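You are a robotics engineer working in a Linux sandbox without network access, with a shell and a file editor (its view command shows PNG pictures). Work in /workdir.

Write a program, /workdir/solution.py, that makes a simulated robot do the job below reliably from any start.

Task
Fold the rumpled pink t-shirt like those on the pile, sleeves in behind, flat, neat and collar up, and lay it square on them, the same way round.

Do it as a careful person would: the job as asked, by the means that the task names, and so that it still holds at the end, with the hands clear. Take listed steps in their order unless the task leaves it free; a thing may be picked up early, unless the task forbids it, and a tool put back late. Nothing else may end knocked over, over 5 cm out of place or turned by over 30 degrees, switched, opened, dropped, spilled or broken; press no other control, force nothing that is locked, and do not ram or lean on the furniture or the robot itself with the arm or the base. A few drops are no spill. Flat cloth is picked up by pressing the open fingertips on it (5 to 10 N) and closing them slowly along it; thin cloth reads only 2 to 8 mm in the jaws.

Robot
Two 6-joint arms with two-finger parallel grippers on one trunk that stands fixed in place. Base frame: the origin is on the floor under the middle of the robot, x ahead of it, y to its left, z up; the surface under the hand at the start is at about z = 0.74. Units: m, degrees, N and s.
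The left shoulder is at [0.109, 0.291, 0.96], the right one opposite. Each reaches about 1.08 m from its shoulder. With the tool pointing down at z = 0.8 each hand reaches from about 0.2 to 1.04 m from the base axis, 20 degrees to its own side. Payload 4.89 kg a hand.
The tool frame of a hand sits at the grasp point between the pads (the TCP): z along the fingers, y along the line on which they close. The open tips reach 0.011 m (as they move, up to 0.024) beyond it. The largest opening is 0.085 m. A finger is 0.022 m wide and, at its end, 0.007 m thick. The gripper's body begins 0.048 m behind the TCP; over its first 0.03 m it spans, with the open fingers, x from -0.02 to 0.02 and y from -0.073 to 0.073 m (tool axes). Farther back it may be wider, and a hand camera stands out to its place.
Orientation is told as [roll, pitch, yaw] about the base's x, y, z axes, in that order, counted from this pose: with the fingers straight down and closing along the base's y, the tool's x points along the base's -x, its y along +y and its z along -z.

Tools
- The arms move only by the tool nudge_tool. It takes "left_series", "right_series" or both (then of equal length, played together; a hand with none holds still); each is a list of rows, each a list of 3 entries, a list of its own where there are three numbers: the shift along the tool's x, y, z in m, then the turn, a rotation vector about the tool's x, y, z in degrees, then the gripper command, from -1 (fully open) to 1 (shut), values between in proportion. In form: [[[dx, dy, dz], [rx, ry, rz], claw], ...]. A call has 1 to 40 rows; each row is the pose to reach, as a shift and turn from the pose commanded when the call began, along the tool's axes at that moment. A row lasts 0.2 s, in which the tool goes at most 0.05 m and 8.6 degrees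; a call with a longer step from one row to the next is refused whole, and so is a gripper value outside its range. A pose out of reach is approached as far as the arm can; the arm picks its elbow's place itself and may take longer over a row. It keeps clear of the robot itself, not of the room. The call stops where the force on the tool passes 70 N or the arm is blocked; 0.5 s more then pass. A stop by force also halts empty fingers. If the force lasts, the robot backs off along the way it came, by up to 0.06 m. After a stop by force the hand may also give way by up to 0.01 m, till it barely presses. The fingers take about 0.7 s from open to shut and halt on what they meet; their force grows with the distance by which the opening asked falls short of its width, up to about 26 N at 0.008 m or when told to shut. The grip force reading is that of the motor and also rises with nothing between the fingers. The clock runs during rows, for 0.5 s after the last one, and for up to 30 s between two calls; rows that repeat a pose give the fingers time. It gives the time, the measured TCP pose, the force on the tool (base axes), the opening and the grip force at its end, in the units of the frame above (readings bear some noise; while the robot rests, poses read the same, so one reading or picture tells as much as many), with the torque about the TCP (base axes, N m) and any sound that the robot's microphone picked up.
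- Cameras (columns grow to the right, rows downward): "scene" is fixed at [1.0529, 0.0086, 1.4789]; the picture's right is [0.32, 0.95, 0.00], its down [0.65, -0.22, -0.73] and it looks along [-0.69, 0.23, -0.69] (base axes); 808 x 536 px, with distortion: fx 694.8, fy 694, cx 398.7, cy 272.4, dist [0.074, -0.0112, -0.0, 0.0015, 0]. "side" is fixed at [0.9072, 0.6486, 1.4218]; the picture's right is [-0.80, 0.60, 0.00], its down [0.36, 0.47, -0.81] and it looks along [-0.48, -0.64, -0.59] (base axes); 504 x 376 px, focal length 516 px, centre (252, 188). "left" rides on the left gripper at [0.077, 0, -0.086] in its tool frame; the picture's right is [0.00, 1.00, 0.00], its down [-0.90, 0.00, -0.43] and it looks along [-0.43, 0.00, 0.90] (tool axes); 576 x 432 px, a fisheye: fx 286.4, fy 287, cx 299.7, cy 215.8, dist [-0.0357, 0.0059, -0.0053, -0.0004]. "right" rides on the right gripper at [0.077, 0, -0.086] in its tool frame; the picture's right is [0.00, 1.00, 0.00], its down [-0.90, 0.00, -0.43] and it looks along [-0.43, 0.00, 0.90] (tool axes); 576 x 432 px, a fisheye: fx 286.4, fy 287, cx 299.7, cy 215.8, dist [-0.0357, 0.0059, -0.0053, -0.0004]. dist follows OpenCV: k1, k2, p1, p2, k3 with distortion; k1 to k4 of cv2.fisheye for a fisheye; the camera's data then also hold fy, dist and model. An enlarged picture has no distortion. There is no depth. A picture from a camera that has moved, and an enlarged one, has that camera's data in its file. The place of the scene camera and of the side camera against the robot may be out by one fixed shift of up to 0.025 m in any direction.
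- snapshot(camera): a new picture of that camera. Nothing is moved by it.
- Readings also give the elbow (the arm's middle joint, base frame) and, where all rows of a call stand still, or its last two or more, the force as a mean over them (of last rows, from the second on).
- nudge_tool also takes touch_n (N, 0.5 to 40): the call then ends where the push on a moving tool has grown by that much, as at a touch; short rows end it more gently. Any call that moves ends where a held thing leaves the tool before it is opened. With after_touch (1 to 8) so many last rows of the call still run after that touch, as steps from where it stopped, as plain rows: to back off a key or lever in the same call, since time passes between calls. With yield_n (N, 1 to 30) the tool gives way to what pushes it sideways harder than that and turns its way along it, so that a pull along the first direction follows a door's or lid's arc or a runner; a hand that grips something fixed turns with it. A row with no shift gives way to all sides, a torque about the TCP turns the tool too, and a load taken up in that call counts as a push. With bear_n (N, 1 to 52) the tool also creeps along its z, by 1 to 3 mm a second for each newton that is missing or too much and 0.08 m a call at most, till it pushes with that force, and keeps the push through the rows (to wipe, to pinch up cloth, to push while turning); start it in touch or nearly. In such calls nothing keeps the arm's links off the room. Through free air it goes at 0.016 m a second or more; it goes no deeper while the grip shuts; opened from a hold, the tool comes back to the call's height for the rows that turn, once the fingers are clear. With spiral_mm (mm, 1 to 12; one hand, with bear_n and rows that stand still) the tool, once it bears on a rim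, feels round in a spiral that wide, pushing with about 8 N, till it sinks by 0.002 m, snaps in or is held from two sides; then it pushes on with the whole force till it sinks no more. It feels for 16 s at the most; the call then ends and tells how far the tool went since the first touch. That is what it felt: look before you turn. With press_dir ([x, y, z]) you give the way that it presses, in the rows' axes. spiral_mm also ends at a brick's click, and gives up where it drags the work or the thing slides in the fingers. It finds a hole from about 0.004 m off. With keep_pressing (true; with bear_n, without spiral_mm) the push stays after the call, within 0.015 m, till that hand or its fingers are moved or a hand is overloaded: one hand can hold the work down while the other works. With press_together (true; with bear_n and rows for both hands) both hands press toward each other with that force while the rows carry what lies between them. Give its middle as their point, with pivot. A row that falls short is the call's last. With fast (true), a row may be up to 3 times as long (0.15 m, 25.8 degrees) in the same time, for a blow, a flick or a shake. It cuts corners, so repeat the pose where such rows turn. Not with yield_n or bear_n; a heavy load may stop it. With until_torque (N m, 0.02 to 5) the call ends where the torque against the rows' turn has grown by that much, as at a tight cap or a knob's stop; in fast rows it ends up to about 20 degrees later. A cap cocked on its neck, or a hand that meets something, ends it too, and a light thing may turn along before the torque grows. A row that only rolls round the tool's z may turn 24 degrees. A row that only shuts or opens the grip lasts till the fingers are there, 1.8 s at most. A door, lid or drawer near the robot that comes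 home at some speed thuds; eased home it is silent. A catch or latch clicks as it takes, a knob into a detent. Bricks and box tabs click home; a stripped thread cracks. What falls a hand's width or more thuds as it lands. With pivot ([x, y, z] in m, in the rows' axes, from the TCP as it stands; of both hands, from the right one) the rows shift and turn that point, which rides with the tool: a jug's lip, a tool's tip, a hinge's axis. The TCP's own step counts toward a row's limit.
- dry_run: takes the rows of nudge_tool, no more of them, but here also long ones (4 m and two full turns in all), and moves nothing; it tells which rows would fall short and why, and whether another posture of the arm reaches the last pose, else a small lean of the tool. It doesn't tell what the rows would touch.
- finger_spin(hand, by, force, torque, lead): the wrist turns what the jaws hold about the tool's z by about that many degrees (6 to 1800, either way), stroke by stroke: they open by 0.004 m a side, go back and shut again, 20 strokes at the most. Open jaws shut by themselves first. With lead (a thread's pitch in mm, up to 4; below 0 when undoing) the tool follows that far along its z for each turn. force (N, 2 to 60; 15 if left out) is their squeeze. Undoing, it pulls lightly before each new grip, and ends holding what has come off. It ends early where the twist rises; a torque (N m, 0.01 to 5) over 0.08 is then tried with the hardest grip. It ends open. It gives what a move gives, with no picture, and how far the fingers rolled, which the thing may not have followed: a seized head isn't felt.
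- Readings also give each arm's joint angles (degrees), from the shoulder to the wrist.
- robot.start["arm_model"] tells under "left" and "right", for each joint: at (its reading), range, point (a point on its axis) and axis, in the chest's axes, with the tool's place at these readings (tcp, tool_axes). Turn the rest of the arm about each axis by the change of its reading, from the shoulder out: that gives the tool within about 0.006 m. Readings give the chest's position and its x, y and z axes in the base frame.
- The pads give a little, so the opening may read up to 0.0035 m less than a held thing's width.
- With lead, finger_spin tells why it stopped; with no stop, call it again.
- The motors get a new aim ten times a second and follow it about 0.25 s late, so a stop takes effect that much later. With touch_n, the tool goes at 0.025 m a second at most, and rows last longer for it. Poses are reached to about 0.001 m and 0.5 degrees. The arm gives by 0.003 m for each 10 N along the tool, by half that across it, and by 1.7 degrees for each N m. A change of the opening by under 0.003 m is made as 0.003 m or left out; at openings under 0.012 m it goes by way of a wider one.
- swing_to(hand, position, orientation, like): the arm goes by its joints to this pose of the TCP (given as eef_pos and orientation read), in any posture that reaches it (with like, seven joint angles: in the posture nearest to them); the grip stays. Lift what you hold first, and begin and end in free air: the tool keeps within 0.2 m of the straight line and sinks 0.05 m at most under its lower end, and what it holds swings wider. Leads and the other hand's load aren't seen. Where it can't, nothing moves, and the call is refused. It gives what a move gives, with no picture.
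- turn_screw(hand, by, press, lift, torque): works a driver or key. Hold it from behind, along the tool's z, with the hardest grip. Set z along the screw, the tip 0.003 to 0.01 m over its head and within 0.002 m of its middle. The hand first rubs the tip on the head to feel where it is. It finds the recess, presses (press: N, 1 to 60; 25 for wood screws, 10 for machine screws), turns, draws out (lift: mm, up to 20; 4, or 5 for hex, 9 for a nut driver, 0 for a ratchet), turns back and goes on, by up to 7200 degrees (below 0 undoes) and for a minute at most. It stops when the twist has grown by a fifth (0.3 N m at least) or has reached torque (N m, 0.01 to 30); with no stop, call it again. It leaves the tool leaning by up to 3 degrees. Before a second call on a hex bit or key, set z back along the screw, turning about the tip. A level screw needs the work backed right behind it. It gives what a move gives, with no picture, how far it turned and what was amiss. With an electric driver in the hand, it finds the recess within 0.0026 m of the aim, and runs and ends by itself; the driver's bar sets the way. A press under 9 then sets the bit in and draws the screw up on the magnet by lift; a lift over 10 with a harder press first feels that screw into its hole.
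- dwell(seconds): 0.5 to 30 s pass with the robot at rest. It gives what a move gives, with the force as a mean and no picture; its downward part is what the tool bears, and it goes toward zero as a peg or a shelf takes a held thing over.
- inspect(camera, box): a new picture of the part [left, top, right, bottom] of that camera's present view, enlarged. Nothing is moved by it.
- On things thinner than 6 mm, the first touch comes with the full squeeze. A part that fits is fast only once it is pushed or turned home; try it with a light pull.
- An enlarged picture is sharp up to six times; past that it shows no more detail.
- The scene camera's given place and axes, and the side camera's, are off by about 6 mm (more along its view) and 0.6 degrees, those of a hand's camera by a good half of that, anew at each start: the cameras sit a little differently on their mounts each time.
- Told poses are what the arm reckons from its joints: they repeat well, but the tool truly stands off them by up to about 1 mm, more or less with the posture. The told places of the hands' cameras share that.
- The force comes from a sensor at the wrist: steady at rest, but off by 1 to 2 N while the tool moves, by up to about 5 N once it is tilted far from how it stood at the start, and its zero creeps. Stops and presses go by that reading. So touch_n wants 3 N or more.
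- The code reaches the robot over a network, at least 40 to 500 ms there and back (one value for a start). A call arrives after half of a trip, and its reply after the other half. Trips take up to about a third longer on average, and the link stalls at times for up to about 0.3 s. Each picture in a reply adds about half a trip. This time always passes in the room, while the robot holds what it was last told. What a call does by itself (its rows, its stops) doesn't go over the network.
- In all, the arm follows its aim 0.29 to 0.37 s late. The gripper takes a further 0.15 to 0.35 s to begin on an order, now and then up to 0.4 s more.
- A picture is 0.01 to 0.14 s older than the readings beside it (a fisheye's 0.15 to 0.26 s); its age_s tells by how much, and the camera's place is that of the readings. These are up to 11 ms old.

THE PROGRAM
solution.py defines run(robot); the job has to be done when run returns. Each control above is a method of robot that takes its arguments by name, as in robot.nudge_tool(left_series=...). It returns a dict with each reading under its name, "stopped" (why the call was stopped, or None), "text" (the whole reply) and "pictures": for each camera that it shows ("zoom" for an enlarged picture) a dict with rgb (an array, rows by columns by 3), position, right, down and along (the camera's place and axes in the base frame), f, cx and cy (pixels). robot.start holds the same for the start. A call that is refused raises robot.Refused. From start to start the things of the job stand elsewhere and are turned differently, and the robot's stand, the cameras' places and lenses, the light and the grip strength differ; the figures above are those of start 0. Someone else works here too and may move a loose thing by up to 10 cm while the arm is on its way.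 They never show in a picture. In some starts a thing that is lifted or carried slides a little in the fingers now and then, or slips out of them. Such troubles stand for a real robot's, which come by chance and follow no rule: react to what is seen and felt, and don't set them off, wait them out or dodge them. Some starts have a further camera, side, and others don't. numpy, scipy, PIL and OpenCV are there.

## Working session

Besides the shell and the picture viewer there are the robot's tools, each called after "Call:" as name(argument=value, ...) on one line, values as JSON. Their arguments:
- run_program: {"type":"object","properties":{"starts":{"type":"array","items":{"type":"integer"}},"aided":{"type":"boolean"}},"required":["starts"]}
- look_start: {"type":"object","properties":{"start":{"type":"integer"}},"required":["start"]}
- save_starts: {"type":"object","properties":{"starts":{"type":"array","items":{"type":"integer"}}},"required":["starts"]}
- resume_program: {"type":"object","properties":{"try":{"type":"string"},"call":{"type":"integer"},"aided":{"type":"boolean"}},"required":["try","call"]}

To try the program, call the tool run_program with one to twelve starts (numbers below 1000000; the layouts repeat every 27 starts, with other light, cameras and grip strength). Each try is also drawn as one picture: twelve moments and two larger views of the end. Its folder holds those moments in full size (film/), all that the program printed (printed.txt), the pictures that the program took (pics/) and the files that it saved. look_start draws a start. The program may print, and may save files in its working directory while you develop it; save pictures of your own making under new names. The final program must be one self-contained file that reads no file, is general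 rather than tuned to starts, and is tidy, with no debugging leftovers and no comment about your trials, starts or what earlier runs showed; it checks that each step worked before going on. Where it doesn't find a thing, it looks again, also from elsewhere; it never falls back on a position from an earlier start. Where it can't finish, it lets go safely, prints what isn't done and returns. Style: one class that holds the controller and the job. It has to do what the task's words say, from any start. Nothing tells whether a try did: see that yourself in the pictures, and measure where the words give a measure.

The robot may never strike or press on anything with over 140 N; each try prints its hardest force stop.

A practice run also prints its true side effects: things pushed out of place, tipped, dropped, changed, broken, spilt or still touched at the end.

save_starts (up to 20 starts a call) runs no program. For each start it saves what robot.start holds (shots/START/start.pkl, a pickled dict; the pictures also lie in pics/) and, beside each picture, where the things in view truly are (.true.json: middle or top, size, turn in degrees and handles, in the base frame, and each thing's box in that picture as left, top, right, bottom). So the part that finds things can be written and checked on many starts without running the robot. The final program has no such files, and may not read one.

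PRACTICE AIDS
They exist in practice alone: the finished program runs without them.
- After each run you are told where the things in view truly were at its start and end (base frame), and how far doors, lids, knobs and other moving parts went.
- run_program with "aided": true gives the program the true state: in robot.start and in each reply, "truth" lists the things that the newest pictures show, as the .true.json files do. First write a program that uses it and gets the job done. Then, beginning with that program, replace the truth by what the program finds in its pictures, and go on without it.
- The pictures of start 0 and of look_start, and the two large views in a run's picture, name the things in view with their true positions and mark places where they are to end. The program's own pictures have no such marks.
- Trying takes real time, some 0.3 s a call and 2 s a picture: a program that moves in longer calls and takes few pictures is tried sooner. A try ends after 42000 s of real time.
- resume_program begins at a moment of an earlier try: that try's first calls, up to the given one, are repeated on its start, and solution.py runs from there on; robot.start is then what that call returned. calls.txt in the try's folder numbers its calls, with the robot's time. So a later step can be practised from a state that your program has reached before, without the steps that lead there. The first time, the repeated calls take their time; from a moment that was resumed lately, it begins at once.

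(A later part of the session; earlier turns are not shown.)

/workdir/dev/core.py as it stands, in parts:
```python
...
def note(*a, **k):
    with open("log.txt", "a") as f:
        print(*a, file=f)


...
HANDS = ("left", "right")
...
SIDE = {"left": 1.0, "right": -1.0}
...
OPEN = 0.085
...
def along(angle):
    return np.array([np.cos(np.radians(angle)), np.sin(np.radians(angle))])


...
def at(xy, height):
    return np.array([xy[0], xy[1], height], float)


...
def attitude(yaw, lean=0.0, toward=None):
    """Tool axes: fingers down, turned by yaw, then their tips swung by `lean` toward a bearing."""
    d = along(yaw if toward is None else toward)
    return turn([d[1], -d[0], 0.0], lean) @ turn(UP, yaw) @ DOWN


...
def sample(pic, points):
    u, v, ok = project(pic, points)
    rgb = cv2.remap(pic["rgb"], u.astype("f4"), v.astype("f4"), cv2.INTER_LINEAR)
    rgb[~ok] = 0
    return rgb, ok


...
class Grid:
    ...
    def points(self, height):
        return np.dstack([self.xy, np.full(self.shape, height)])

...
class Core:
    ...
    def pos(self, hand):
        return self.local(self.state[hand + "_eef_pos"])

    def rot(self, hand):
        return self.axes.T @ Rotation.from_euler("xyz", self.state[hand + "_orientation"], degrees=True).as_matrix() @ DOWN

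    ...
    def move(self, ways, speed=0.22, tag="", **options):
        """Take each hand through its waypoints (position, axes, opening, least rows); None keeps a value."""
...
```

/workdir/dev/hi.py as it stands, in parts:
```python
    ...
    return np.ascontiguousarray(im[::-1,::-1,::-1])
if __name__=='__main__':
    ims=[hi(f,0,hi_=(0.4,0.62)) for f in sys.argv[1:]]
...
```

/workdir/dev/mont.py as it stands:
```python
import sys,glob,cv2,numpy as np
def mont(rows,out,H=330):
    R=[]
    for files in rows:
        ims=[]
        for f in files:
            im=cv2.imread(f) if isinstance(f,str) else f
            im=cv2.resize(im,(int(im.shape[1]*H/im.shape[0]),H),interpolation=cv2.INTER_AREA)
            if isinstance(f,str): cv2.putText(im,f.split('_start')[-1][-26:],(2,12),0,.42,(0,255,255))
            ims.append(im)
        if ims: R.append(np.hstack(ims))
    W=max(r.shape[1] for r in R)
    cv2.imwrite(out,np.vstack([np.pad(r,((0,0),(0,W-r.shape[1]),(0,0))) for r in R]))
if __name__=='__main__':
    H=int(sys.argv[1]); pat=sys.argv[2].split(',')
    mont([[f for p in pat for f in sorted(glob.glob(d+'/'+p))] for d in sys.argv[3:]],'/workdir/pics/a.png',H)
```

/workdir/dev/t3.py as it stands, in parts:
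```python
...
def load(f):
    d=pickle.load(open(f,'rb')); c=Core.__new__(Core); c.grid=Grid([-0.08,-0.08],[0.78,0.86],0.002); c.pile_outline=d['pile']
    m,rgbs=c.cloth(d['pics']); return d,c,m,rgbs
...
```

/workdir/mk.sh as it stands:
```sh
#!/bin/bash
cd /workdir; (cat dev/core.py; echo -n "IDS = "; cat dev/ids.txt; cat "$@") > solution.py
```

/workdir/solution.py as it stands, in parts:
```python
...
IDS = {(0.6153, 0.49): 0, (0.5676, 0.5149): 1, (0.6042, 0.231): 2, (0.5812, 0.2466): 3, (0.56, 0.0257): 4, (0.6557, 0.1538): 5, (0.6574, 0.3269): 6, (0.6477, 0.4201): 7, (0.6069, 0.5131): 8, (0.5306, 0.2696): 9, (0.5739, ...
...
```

View /workdir/pics/a.png

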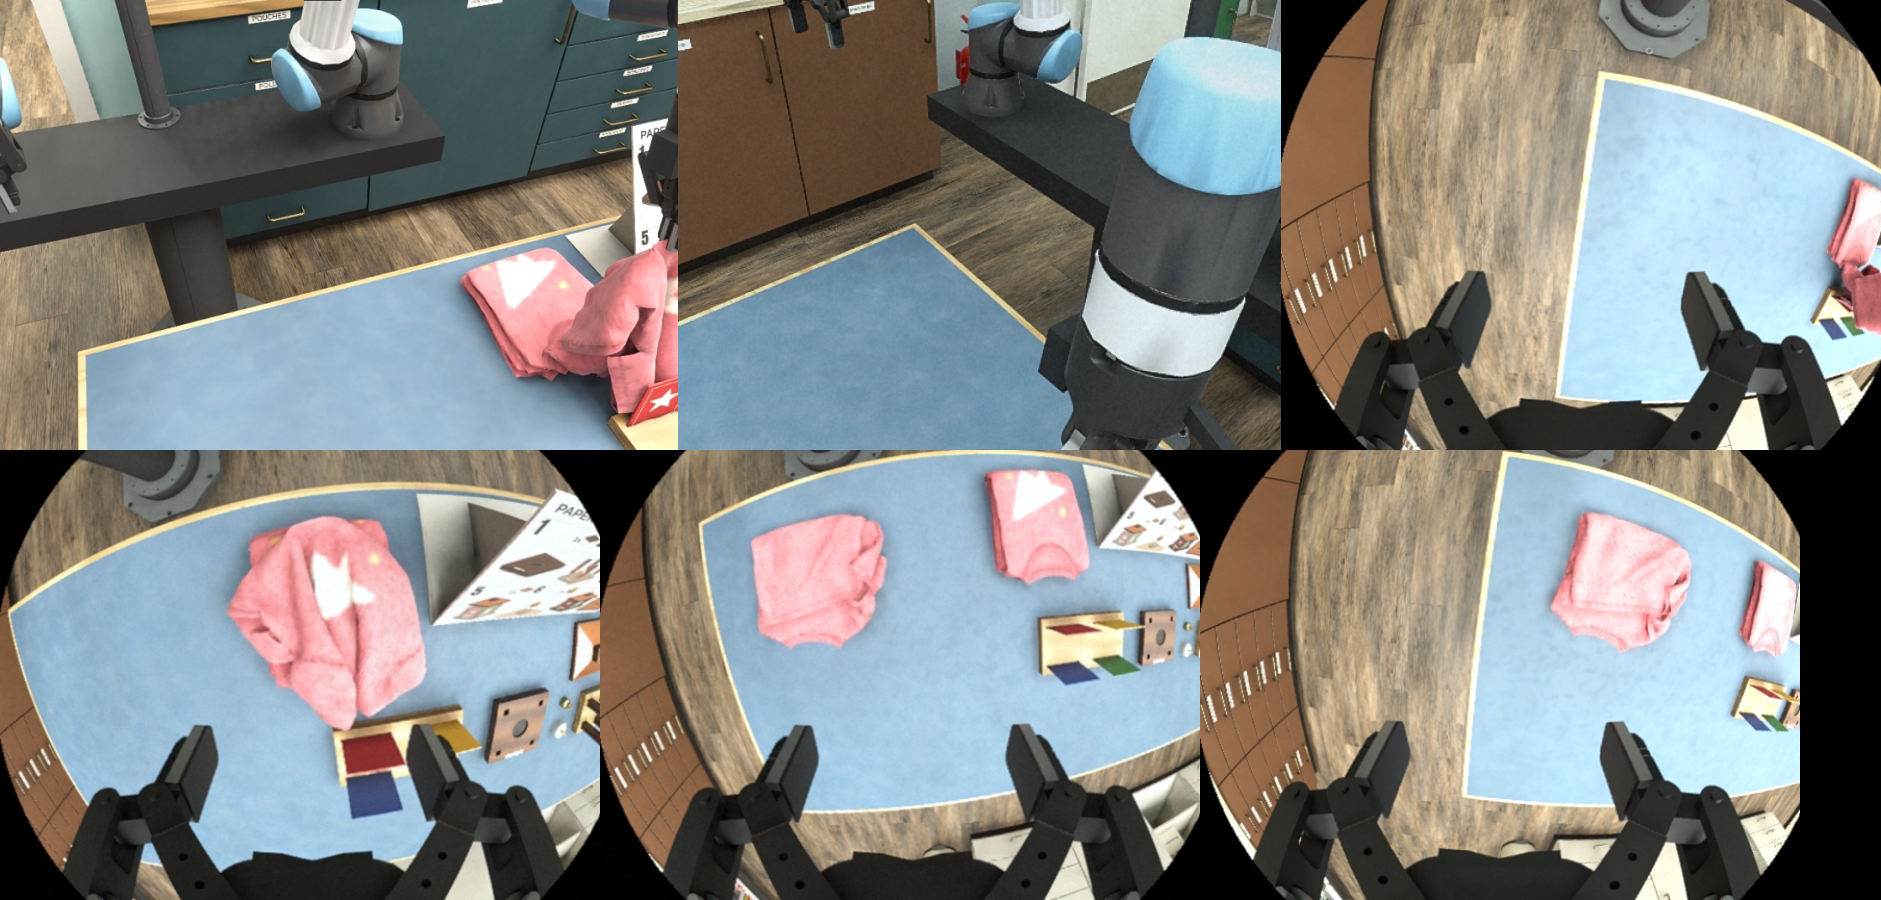

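```bash
cd /workdir; cat > dev/reach.py <<'E'
import json,glob,numpy as np,pickle
for n in range(27):
    T={}
    for f in glob.glob(f'shots/{n}/pics/*.true.json'):
        d=json.load(open(f))
        for t in (d if isinstance(d,list) else d.get('things',d)):
            if t['name']=='folded pink t-shirt' and t['middle'][2]>0.76: T['p']=t
            if t['name']=='pink t-shirt': T['h']=t
    if 'p' not in T: print(n,'-'); continue
    t=T['p']; c=np.array(t['middle'][:2]); a=np.radians([v for k,v in t.items() if 'turn' in k][0]+90)
    ax=np.array([np.cos(a),np.sin(a)]); l=np.array([-ax[1],ax[0]])
    ch=np.array(pickle.load(open(f'shots/{n}/start.pkl','rb'))['chest position'])
    B=np.array([.06,-.42]); L=np.array([.06,.42])
    d=lambda s,w,B=B: np.linalg.norm(c+s*ax+w*l-B)
    print(n,c,round(np.degrees(a)),'right: nearR %.2f midR %.2f farR %.2f nearL %.2f | left far %.2f'%(d(-.1,-.075),d(0,-.075),d(.1,-.075),d(-.1,.075),d(.1,0,L)),ch)
E
python3 dev/reach.py; python3 -c "
import json,glob
d=json.load(open(glob.glob('/workdir/shots/0/pics/*scene*.true.json')[0])); print(d if isinstance(d,dict) else d[:3])"
```

```text
{'time_s': 0.0, 'things': [{'name': 'pink t-shirt', 'centre': [0.562, 0.148, 0.77], 'corners': [[0.633, 0.255, 0.758], [0.474, 0.213, 0.742], [0.478, 0.095, 0.775], [0.618, 0.065, 0.789]], 'top_z': 0.818, 'own_corners': [[0.533, 0.171, 0.741], [0.562, 0.222, 0.742], [0.531, 0.193, 0.763], [0.594, 0.137, 0.741]], 'lies_open': 0.21, 'neck': [0.615, 0.196, 0.742], 'box': [301, 360, 483, 470]}, {'name': 'folded pink t-shirt', 'centre': [0.6, 0.517, 0.771], 'size': [0.189, 0.229, 0.021], 'yaw': -88.0, 'tilt': 0, 'foot_top_z': [0.761, 0.782], 'box': [554, 295, 757, 447]}, {'name': 'folded pink t-shirt', 'centre': [0.599, 0.509, 0.75], 'size': [0.189, 0.229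, 0.021], 'yaw': -91.0, 'tilt': 0, 'foot_top_z': [0.738, 0.762], 'box': [548, 327, 732, 454]}, {'name': 'star pane', 'centre': [0.797, 0.547, 0.798], 'size': [0.079, 0.002, 0.104], 'yaw': 90.0, 'tilt': 3, 'foot_top_z': [0.746, 0.85], 'box': [745, 445, 817, 511]}, {'name': 'house pane', 'centre': [0.797, 0.663, 0.798], 'size': [0.079, 0.002, 0.104], 'yaw': 90.0, 'tilt': 3, 'foot_top_z': [0.746, 0.85]}, {'name': 'moon pane', 'centre': [0.883, 0.547, 0.798], 'size': [0.079, 0.002, 0.104], 'yaw': 90.0, 'tilt': 3, 'foot_top_z': [0.746, 0.85]}, {'name': 'pane rack', 'centre': [0.84, 0.605, 0.751], 'size': [0.216, 0.116, 0.022], 'yaw': 90.0, 'tilt': 0, 'foot_top_z': [0.74, 0.762], 'box': [722, 475, 818, 551]}, {'name': 'tree pane', 'centre': [0.883, 0.663, 0.798], 'size': [0.079, 0.002, 0.104], 'yaw': 90.0, 'tilt': 3, 'foot_top_z': [0.746, 0.85]}]}Traceback (most recent call last):
  File "/workdir/dev/reach.py", line 7, in <module>
    if t['name']=='folded pink t-shirt' and t['middle'][2]>0.76: T['p']=t
                                            ~^^^^^^^^^^
KeyError: 'middle'
```

```bash
cd /workdir; sed -i "s/'middle'/'centre'/g; s/\[v for k,v in t.items() if 'turn' in k\]\[0\]/t['yaw']/" dev/reach.py; python3 dev/reach.py
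```

```text
0 [0.6   0.517] 2 right: nearR 0.97 midR 1.02 farR 1.08 nearL 1.10 | left far 0.65 [-1.000e-04  1.000e-04  9.601e-01]
1 [0.668 0.578] 12 right: nearR 1.05 midR 1.12 farR 1.19 nearL 1.16 | left far 0.73 [ 1.000e-04 -1.000e-04  9.601e-01]
2 [0.725 0.391] -4 right: nearR 0.93 midR 0.99 farR 1.05 nearL 1.06 | left far 0.77 [ 1.000e-04 -0.000e+00  9.601e-01]
3 [0.459 0.304] -15 right: nearR 0.73 midR 0.75 farR 0.79 nearL 0.88 | left far 0.52 [ 1.000e-04 -1.000e-04  9.598e-01]
4 [0.67  0.176] -2 right: nearR 0.73 midR 0.80 farR 0.88 nearL 0.85 | left far 0.75 [-1.000e-04  2.000e-04  9.599e-01]
5 [0.381 0.322] 1 right: nearR 0.70 midR 0.74 farR 0.79 nearL 0.84 | left far 0.43 [-1.000e-04 -1.000e-04  9.601e-01]
6 [0.624 0.359] 9 right: nearR 0.84 midR 0.91 farR 0.99 nearL 0.95 | left far 0.66 [0.     0.     0.9601]
7 [0.628 0.336] 2 right: nearR 0.82 midR 0.89 farR 0.96 nearL 0.95 | left far 0.67 [ 1.000e-04 -1.000e-04  9.599e-01]
8 [0.62  0.515] 2 right: nearR 0.97 midR 1.03 farR 1.09 nearL 1.11 | left far 0.67 [1.0e-04 1.0e-04 9.6e-01]
9 [0.477 0.326] 5 right: nearR 0.74 midR 0.79 farR 0.86 nearL 0.87 | left far 0.52 [-2.0e-04 -3.0e-04  9.6e-01]
10 [0.728 0.432] 1 right: nearR 0.96 midR 1.03 farR 1.09 nearL 1.09 | left far 0.77 [ 1.000e-04 -2.000e-04  9.601e-01]
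11 [0.405 0.195] 15 right: nearR 0.58 midR 0.65 farR 0.73 nearL 0.70 | left far 0.48 [ 1.000e-04 -0.000e+00  9.599e-01]
12 [0.615 0.458] 15 right: nearR 0.91 midR 0.99 farR 1.07 nearL 1.02 | left far 0.65 [-0.000e+00 -1.000e-04  9.601e-01]
13 [0.665 0.411] 0 right: nearR 0.91 midR 0.97 farR 1.03 nearL 1.04 | left far 0.71 [ 2.0e-04 -0.0e+00  9.6e-01]
14 [0.758 0.369] -1 right: nearR 0.93 midR 1.00 farR 1.07 nearL 1.05 | left far 0.80 [-1.0e-04  1.0e-04  9.6e-01]
15 [0.742 0.463] -5 right: nearR 1.00 midR 1.05 farR 1.11 nearL 1.13 | left far 0.78 [-1.000e-04  1.000e-04  9.599e-01]
16 [0.817 0.256] -40 right: nearR 0.93 midR 0.94 farR 0.96 nearL 1.08 | left far 0.86 [1.000e-04 1.000e-04 9.601e-01]
17 [0.657 0.19 ] -6 right: nearR 0.73 midR 0.80 farR 0.87 nearL 0.86 | left far 0.74 [-1.0e-04  0.0e+00  9.6e-01]
18 [0.425 0.221] 6 right: nearR 0.62 midR 0.68 farR 0.75 nearL 0.75 | left far 0.50 [-1.000e-04  1.000e-04  9.602e-01]
19 [0.652 0.492] 3 right: nearR 0.97 midR 1.03 farR 1.09 nearL 1.10 | left far 0.70 [-0.     -0.      0.9599]
20 [0.632 0.52 ] -4 right: nearR 0.99 midR 1.03 farR 1.09 nearL 1.13 | left far 0.68 [-1.0e-04  1.0e-04  9.6e-01]
21 [0.728 0.44 ] 6 right: nearR 0.97 midR 1.04 farR 1.11 nearL 1.08 | left far 0.77 [-2.000e-04  1.000e-04  9.601e-01]
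22 [0.346 0.346] 0 right: nearR 0.72 midR 0.75 farR 0.79 nearL 0.86 | left far 0.39 [0.0e+00 3.0e-04 9.6e-01]
23 [0.66  0.525] -1 right: nearR 1.00 midR 1.06 farR 1.11 nearL 1.14 | left far 0.71 [ 1.0e-04 -1.0e-04  9.6e-01]
24 [0.596 0.478] 8 right: nearR 0.93 midR 0.99 farR 1.06 nearL 1.05 | left far 0.64 [ 0.     -0.      0.9599]
25 [0.435 0.382] -1 right: nearR 0.78 midR 0.82 farR 0.87 nearL 0.92 | left far 0.48 [-0.000e+00 -4.000e-04  9.601e-01]
26 [0.621 0.46 ] 4 right: nearR 0.92 midR 0.98 farR 1.05 nearL 1.05 | left far 0.66 [ 0.000e+00 -2.000e-04  9.599e-01]
```

```bash
cd /workdir; cat dev/hi.py; cat > dev/hi2.py <<'E'
import sys,pickle,cv2,numpy as np
sys.path.insert(0,'/workdir/dev')
from core import *
from mont import mont
def top(f,cell=0.001,which=None,z=0.004,box=((-0.04,-0.03),(0.56,0.58))):
    d=pickle.load(open(f,'rb')); g=Grid(*box,cell)
    S=[sample(p,g.points(z)) for p in d['pics']]
    im=S[which or 0][0]
    im=im[::-1,::-1,::-1].copy(); cv2.putText(im,f.split('_start')[-1][:-4],(2,20),0,.7,(0,255,255),2)
    return im
if __name__=='__main__':
    n=int(sys.argv[1]); ims=[top(f) for f in sys.argv[2:]]
    mont([ims[i:i+n] for i in range(0,len(ims),n)],'/workdir/pics/a.png',600)
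E
python3 dev/hi2.py 3 runs/005_start0/k07_state.pkl runs/005_start3/k08_state.pkl runs/005_start14/k12_state.pkl runs/005_start0/k09_state.pkl runs/005_start0/k10_side.pkl runs/005_start0/k12_packet.pkl
```

```text
import sys,pickle; sys.path.insert(0,'/workdir/dev')
from core import *
from mont import mont
def hi(f,i=0,lo=(-0.05,-0.03),hi_=(0.5,0.62),cell=0.001,z=0.008):
    d=pickle.load(open(f,'rb')); g=Grid(lo,hi_,cell)
    im=sample(d['pics'][i],g.points(z))[0]
    if d.get('keys') is not None:
        for k,c in zip(d['keys'],[(255,0,0),(255,128,0),(0,0,255),(0,200,255),(255,255,0)]): cv2.circle(im,tuple(int(c) for c in g.index(k[:2])[::-1]),3,c,-1)
    return np.ascontiguousarray(im[::-1,::-1,::-1])
if __name__=='__main__':
    ims=[hi(f,0,hi_=(0.4,0.62)) for f in sys.argv[1:]]
    mont([ims[:2],ims[2:]],'/workdir/pics/a.png',520)
```

View /workdir/pics/a.png

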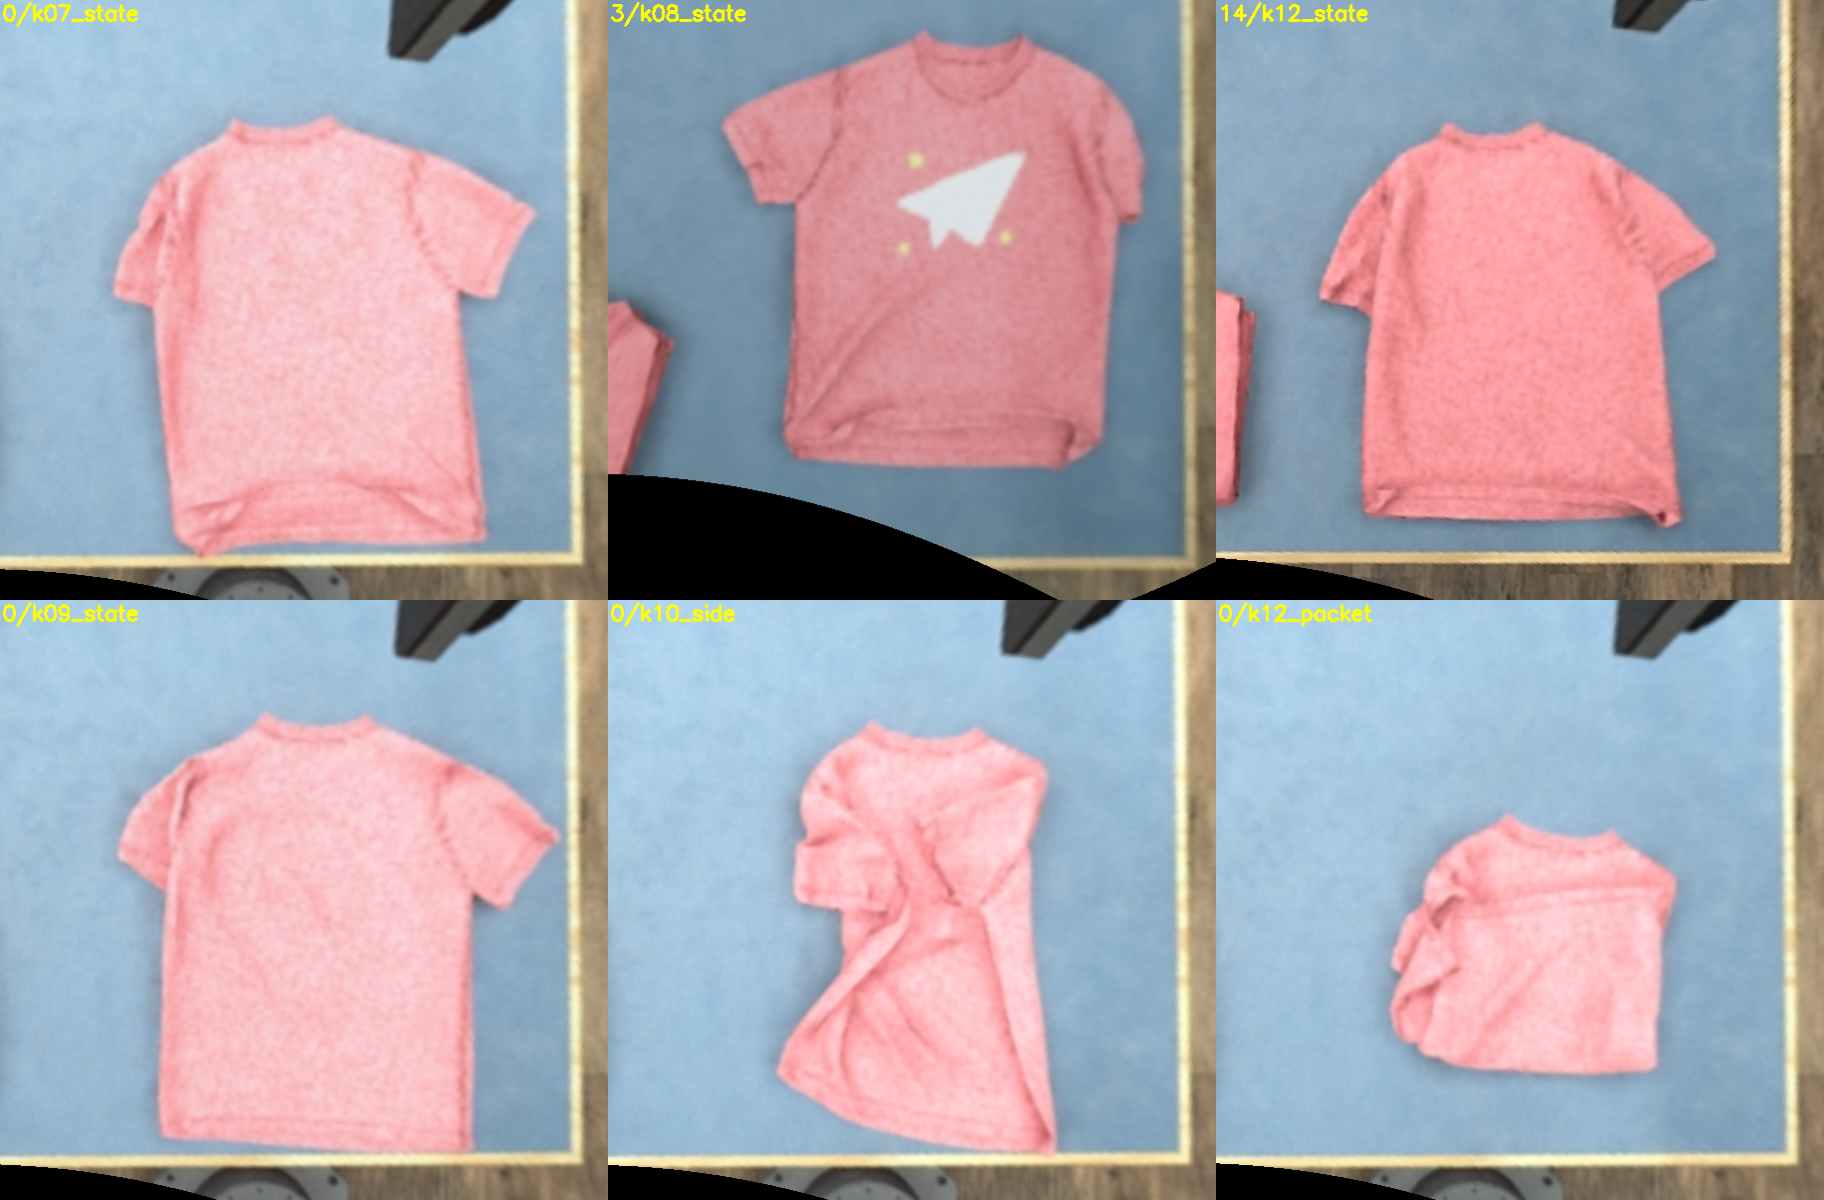

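View /workdir/runs/005_start25/film.png

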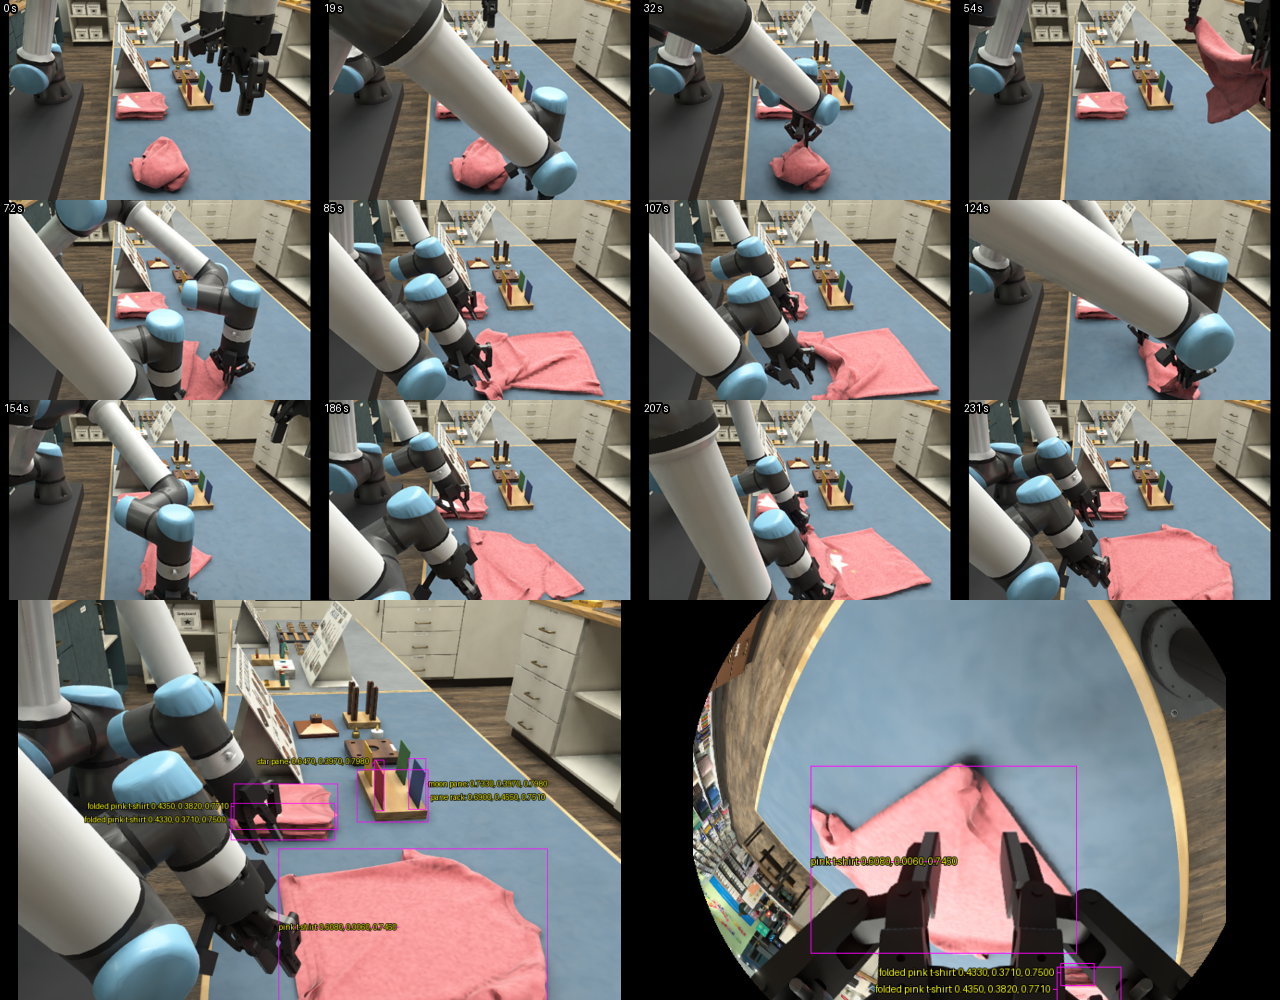

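```bash
cd /workdir; python3 - <<'E'
import sys; sys.path.insert(0,'dev')
from hi2 import *
def enh(im):
    g=im[...,1].astype('f4'); g=(g-cv2.GaussianBlur(g,(0,0),25))*5+128
    return np.dstack([np.clip(g,0,255).astype('u1')]*3)
rows=[]
for f,b in (('0/k07',((-0.01,0.08),(0.16,0.45))),('3/k08',((0.08,0.06),(0.25,0.43))),('14/k12',((0.0,0.08),(0.17,0.45)))):
    n,k=f.split('/')
    rows.append([enh(top(f'runs/005_start{n}/{k}_state.pkl',0.0004,w,box=b)) for w in (0,1)])
mont(rows,'pics/a.png',425)
E
```

```text
(no output)
```

View /workdir/pics/a.png

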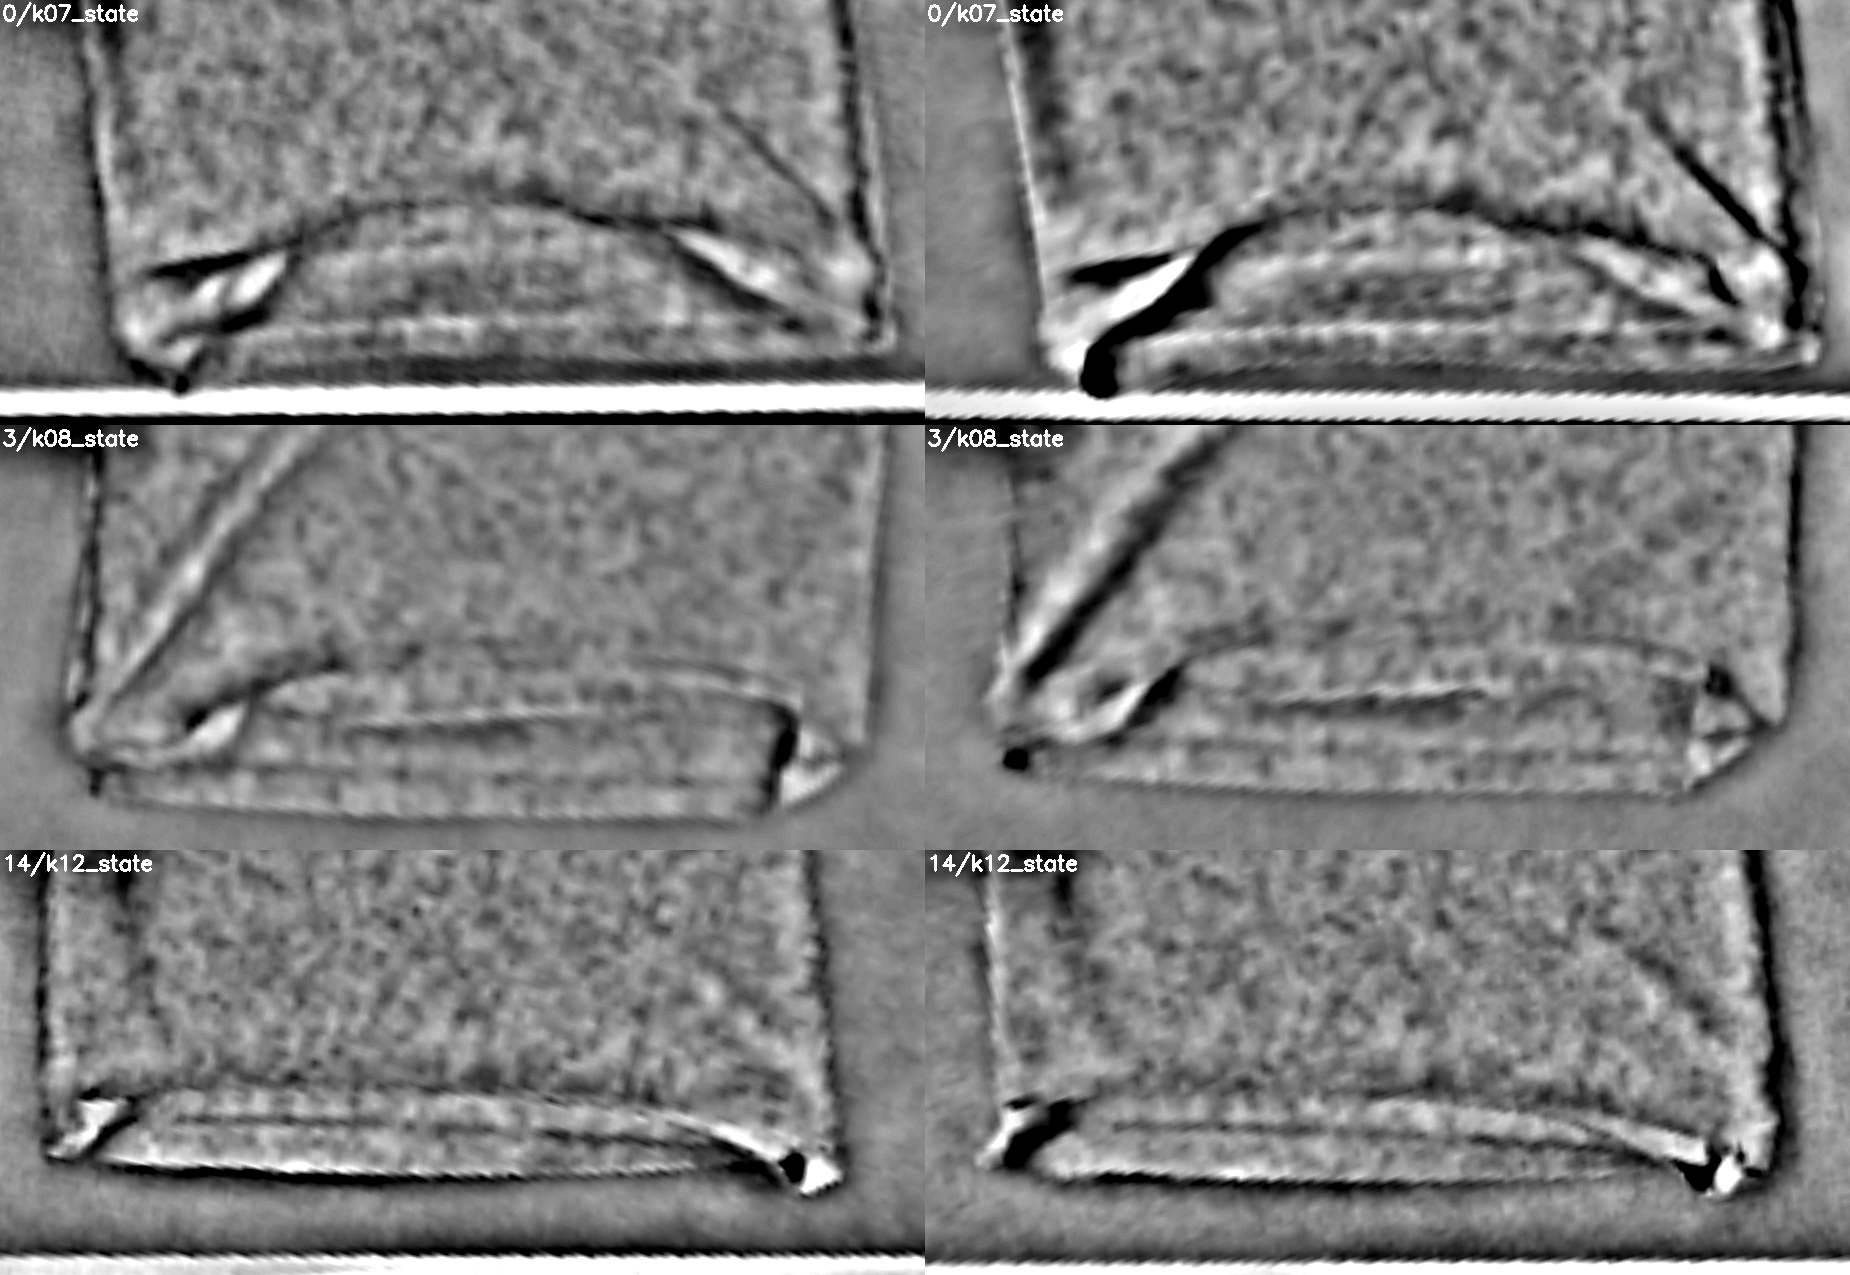

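```bash
cd /workdir; cat > dev/e4.py <<'E'


def run(robot):
    c = Core(robot)
    n = IDS.get(tuple(robot.start["left_eef_pos"][:2]), 0)
    rng = np.random.default_rng(n)
    c.move({h: [(np.array([0.6, 0.3 * SIDE[h], 0.25]), attitude(0), 0.045)] for h in HANDS}, speed=0.35)
    out = []
    t0 = time.time()
    note("began", t0)
    for k in range(220):
        kind = k % 4
        mid = np.array([rng.uniform(0.45, 0.8), rng.uniform(-0.2, 0.35), rng.uniform(0.02, 0.45) if k % 3 == 0 else 0.03])
        d = at(along(rng.uniform(-40, 220)), 0) * rng.uniform(0.02, 0.12)
        goals = {}
        for h in HANDS:
            p = mid + SIDE[h] * d
            if kind == 3:
                p = np.array([rng.uniform(0.1, 0.35), rng.uniform(-0.1, 0.45) * SIDE[h], rng.uniform(0.02, 0.5)]) if (h == "left") == (k % 8 == 3) else np.array([0.6, 0.6 * SIDE[h], 0.25])
            goals[h] = (p, attitude(rng.uniform(-130, 130), rng.uniform(0, 35), rng.uniform(0, 360)))
        series, rows = {}, {}
        for h, (p, R) in goals.items():
            p0, R0 = c.pos(h), c.rot(h)
            spin = Rotation.from_matrix(R0.T @ R).as_rotvec()
            rows[h] = [(p0 + s * (p - p0), R0 @ Rotation.from_rotvec(min(1, 2 * s) * spin).as_matrix()) for s in np.arange(1, 41) / 40]
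            series[h + "_series"] = [[(R0.T @ (q - p0)).tolist(), Rotation.from_matrix(R0.T @ Q).as_rotvec(degrees=True).tolist(), 1 - 2 * 0.045 / OPEN] for q, Q in rows[h]]
        try:
            r = robot.dry_run(**series)
            out.append((rows, {a: b for a, b in r.items() if a != "pictures"}))
        except robot.Refused as e:
            out.append((rows, str(e)))
        if time.time() - t0 > 420:
            break
    note("ended", time.time())
    pickle.dump(out, open("dry.pkl", "wb"))
E
./mk.sh dev/e4.py; for n in 1 4 9; do grep -B2 FAILED runs/005_start$n/log.txt | grep -v SHORT | cut -c1-200; done
```

```text
plans [('top', np.float64(0.088), [[0.219, 0.314], [-0.168, 0.348]]), ('hem', np.float64(0.125), [[0.147, 0.0], [-0.147, 0.0]])]
pinch     t=107.0 real=2602 | l [0.121, 0.435, 0.027] F[2.6, -0.3, 7.0] w0.0047 g24 | r [0.143, 0.039, 0.029] F[0.3, 3.2, 12.9] w0.0000 g21 
FAILED
fits [17.9, 15.9, 14.3] k 1 [0.226, 0.33, 4.655, 6.205, 0.169] area 0.123 white 0.0020
pinch     t=124.8 real=3144 | l [0.034, 0.496, 0.028] F[-0.2, 0.1, 0.0] w0.0000 g21 | r [0.375, 0.179, 0.066] F[0.3, 1.0, 0.5] w0.0848 g0 
FAILED
--
plans [('top', np.float64(0.154), [[0.245, 0.297], [-0.194, 0.331]]), ('hem', np.float64(0.109), [[0.131, 0.0], [-0.147, 0.0]])]
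pinch     t=178.4 real=5120 | l [0.235, 0.523, 0.028] F[0.5, -0.4, 1.9] w0.0039 g27 | r [0.3, 0.292, 0.026] F[-0.7, 1.0, 1.5] w0.0023 g27 stopped in row 15 (right hand): the held thing left the tool; 
FAILED
plans [('top', np.float64(0.032), [[0.142, 0.365], [-0.155, 0.357]]), ('hem', np.float64(0.148), [[0.147, 0.0], [-0.092, 0.0]])]
pinch     t=121.6 real=3339 | l [0.193, 0.443, 0.027] F[1.0, 1.2, 4.8] w0.0027 g45 | r [0.185, 0.152, 0.028] F[1.2, 0.3, 3.7] w0.0000 g36 
FAILED
```

Call:
run_program(starts=[0,2], aided=true)

```text
start 0: the program ran to its end; ended at 42 s after 221 calls; force stops 0; side effects: none; picture: runs/006_start0/film.png
truly, at the start (base frame, m): pink t-shirt middle [0.562, 0.148, 0.77], its own corners (two of the hem, then the upper outer ends) [[0.533, 0.171, 0.741], [0.562, 0.222, 0.742], [0.531, 0.193, 0.763], [0.594, 0.137, 0.741]], the middle of its top edge [0.615, 0.196, 0.742], 21% lying open; folded pink t-shirt middle [0.6, 0.517, 0.771], turned -88.0 degrees; folded pink t-shirt middle [0.599, 0.509, 0.75], turned -91.0 degrees; star pane middle [0.797, 0.547, 0.798], turned 90.0 degrees; house pane middle [0.797, 0.663, 0.798], turned 90.0 degrees; moon pane middle [0.883, 0.547, 0.798], turned 90.0 degrees; pane rack middle [0.84, 0.605, 0.751], turned 90.0 degrees; tree pane middle [0.883, 0.663, 0.798], turned 90.0 degrees
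truly, at the end (base frame, m): pink t-shirt middle [0.562, 0.148, 0.77], its own corners (two of the hem, then the upper outer ends) [[0.533, 0.171, 0.741], [0.562, 0.222, 0.742], [0.531, 0.193, 0.763], [0.594, 0.137, 0.741]], the middle of its top edge [0.615, 0.196, 0.742], 21% lying open; folded pink t-shirt middle [0.6, 0.517, 0.771], turned -88.0 degrees; folded pink t-shirt middle [0.599, 0.509, 0.75], turned -91.0 degrees; star pane middle [0.797, 0.547, 0.798], turned 90.0 degrees; moon pane middle [0.883, 0.547, 0.798], turned 90.0 degrees

start 2: the program ran to its end; ended at 12 s after 221 calls; force stops 0; side effects: none; picture: runs/006_start2/film.png
truly, at the start (base frame, m): pink t-shirt middle [0.709, -0.049, 0.77], its own corners (two of the hem, then the upper outer ends) [[0.673, -0.044, 0.741], [0.673, 0.015, 0.742], [0.66, -0.025, 0.763], [0.743, -0.044, 0.741]], the middle of its top edge [0.731, 0.019, 0.743], 21% lying open; folded pink t-shirt middle [0.725, 0.391, 0.771], turned -94.0 degrees; folded pink t-shirt middle [0.723, 0.379, 0.75], turned -97.0 degrees; star pane middle [0.897, 0.397, 0.798], turned 90.0 degrees
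truly, at the end (base frame, m): pink t-shirt middle [0.709, -0.049, 0.77], its own corners (two of the hem, then the upper outer ends) [[0.673, -0.044, 0.741], [0.673, 0.015, 0.742], [0.66, -0.025, 0.763], [0.743, -0.044, 0.741]], the middle of its top edge [0.731, 0.019, 0.743], 21% lying open; folded pink t-shirt middle [0.725, 0.391, 0.771], turned -94.0 degrees; folded pink t-shirt middle [0.723, 0.379, 0.75], turned -97.0 degrees; star pane middle [0.897, 0.397, 0.798], turned 90.0 degrees; house pane middle [0.897, 0.513, 0.798], turned 90.0 degrees; moon pane middle [0.983, 0.397, 0.798], turned 90.0 degrees; pane rack middle [0.94, 0.455, 0.751], turned 90.0 degrees
```

Call:
run_program(starts=[1], aided=true)

```text
start 1: the program ran to its end; ended at 60 s after 221 calls; force stops 0; side effects: none; picture: runs/007_start1/film.png
truly, at the start (base frame, m): pink t-shirt middle [0.712, 0.228, 0.77], its own corners (two of the hem, then the upper outer ends) [[0.676, 0.232, 0.741], [0.672, 0.291, 0.742], [0.662, 0.25, 0.763], [0.746, 0.236, 0.741]], the middle of its top edge [0.731, 0.298, 0.743], 21% lying open; folded pink t-shirt middle [0.668, 0.578, 0.771], turned -78.0 degrees; folded pink t-shirt middle [0.67, 0.576, 0.75], turned -81.0 degrees; star pane middle [0.847, 0.597, 0.798], turned 90.0 degrees; house pane middle [0.847, 0.713, 0.798], turned 90.0 degrees
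truly, at the end (base frame, m): pink t-shirt middle [0.712, 0.228, 0.77], its own corners (two of the hem, then the upper outer ends) [[0.676, 0.232, 0.741], [0.672, 0.291, 0.742], [0.662, 0.25, 0.763], [0.746, 0.236, 0.741]], the middle of its top edge [0.731, 0.298, 0.743], 21% lying open; folded pink t-shirt middle [0.668, 0.578, 0.771], turned -78.0 degrees; folded pink t-shirt middle [0.67, 0.576, 0.75], turned -81.0 degrees; star pane middle [0.847, 0.597, 0.798], turned 90.0 degrees
```

```bash
cd /workdir; grep -E "began|ended" runs/006_start*/log.txt runs/007_start1/log.txt; python3 - <<'E'
import pickle,re,collections
D=pickle.load(open('runs/006_start0/dry.pkl','rb'))
print(D[0][1].keys())
for d in D[:9]: print(d[1]['text'][:700] if isinstance(d[1],dict) else d[1]); print('--')
C=collections.Counter()
for f in ('006_start0','006_start2','007_start1'):
    for r,t in pickle.load(open(f'runs/{f}/dry.pkl','rb')):
        t=t['text'] if isinstance(t,dict) else t
        m=re.search(r'\(row \d+: ([^;(]*)',t); C[m and m.group(1)]+=1
print(C)
E
grep "left the tool" -h runs/005_start*/log.txt | cut -c1-220
```

```text
runs/006_start0/log.txt:began 1798680096.3988907
runs/006_start0/log.txt:ended 1798680323.9372642
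runs/006_start2/log.txt:began 1798680092.8383346
runs/006_start2/log.txt:ended 1798680241.604455
runs/007_start1/log.txt:began 1798680409.785465
runs/007_start1/log.txt:ended 1798680680.1457095
dict_keys(['stopped', 'text', 'every row is in reach', 'truth'])
every row is in reach
--
every row is in reach
--
every row is in reach
--
every row is in reach
--
left hand would fall short: row 30, 31, 32 (row 30: the arm would meet the other arm; short by 0.01 m and 0.0 degrees; another posture of the arm reaches the last pose)
right hand would fall short: row 31, 32 (row 31: the arm would meet the other arm; short by 0.006 m and 0.0 degrees; another posture of the arm reaches the last pose)
--
every row is in reach
--
left hand would fall short: row 24, 25, 26, 27, 28, 29, 30, 31, 32, 33, 34, 35, 36, 37, 38, 39, 40 (row 24: joint 3 at its end (1 is at the shoulder); short by 0.006 m and 0.0 degrees; no clear posture reaches the last pose from here)
--
every row is in reach
--
right hand would fall short: row 31, 32, 33, 34, 35, 36, 37, 38, 39, 40 (row 31: the arm would meet the other arm; short by 0.007 m and 0.0 degrees; no clear posture reaches the last pose from here)
--
Counter({None: 413, 'the arm would meet the other arm': 142, 'joint 3 at its end ': 64, "the arm would meet the robot's body": 34, 'joint 6 at its end ': 4, 'joint 3, 6 at its end ': 1, "the arm can't take that pose from this posture": 1, 'the arm is stretched': 1})
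pinch     t=178.4 real=5120 | l [0.235, 0.523, 0.028] F[0.5, -0.4, 1.9] w0.0039 g27 | r [0.3, 0.292, 0.026] F[-0.7, 1.0, 1.5] w0.0023 g27 stopped in row 15 (right hand): the held thing left the tool; the comm
```

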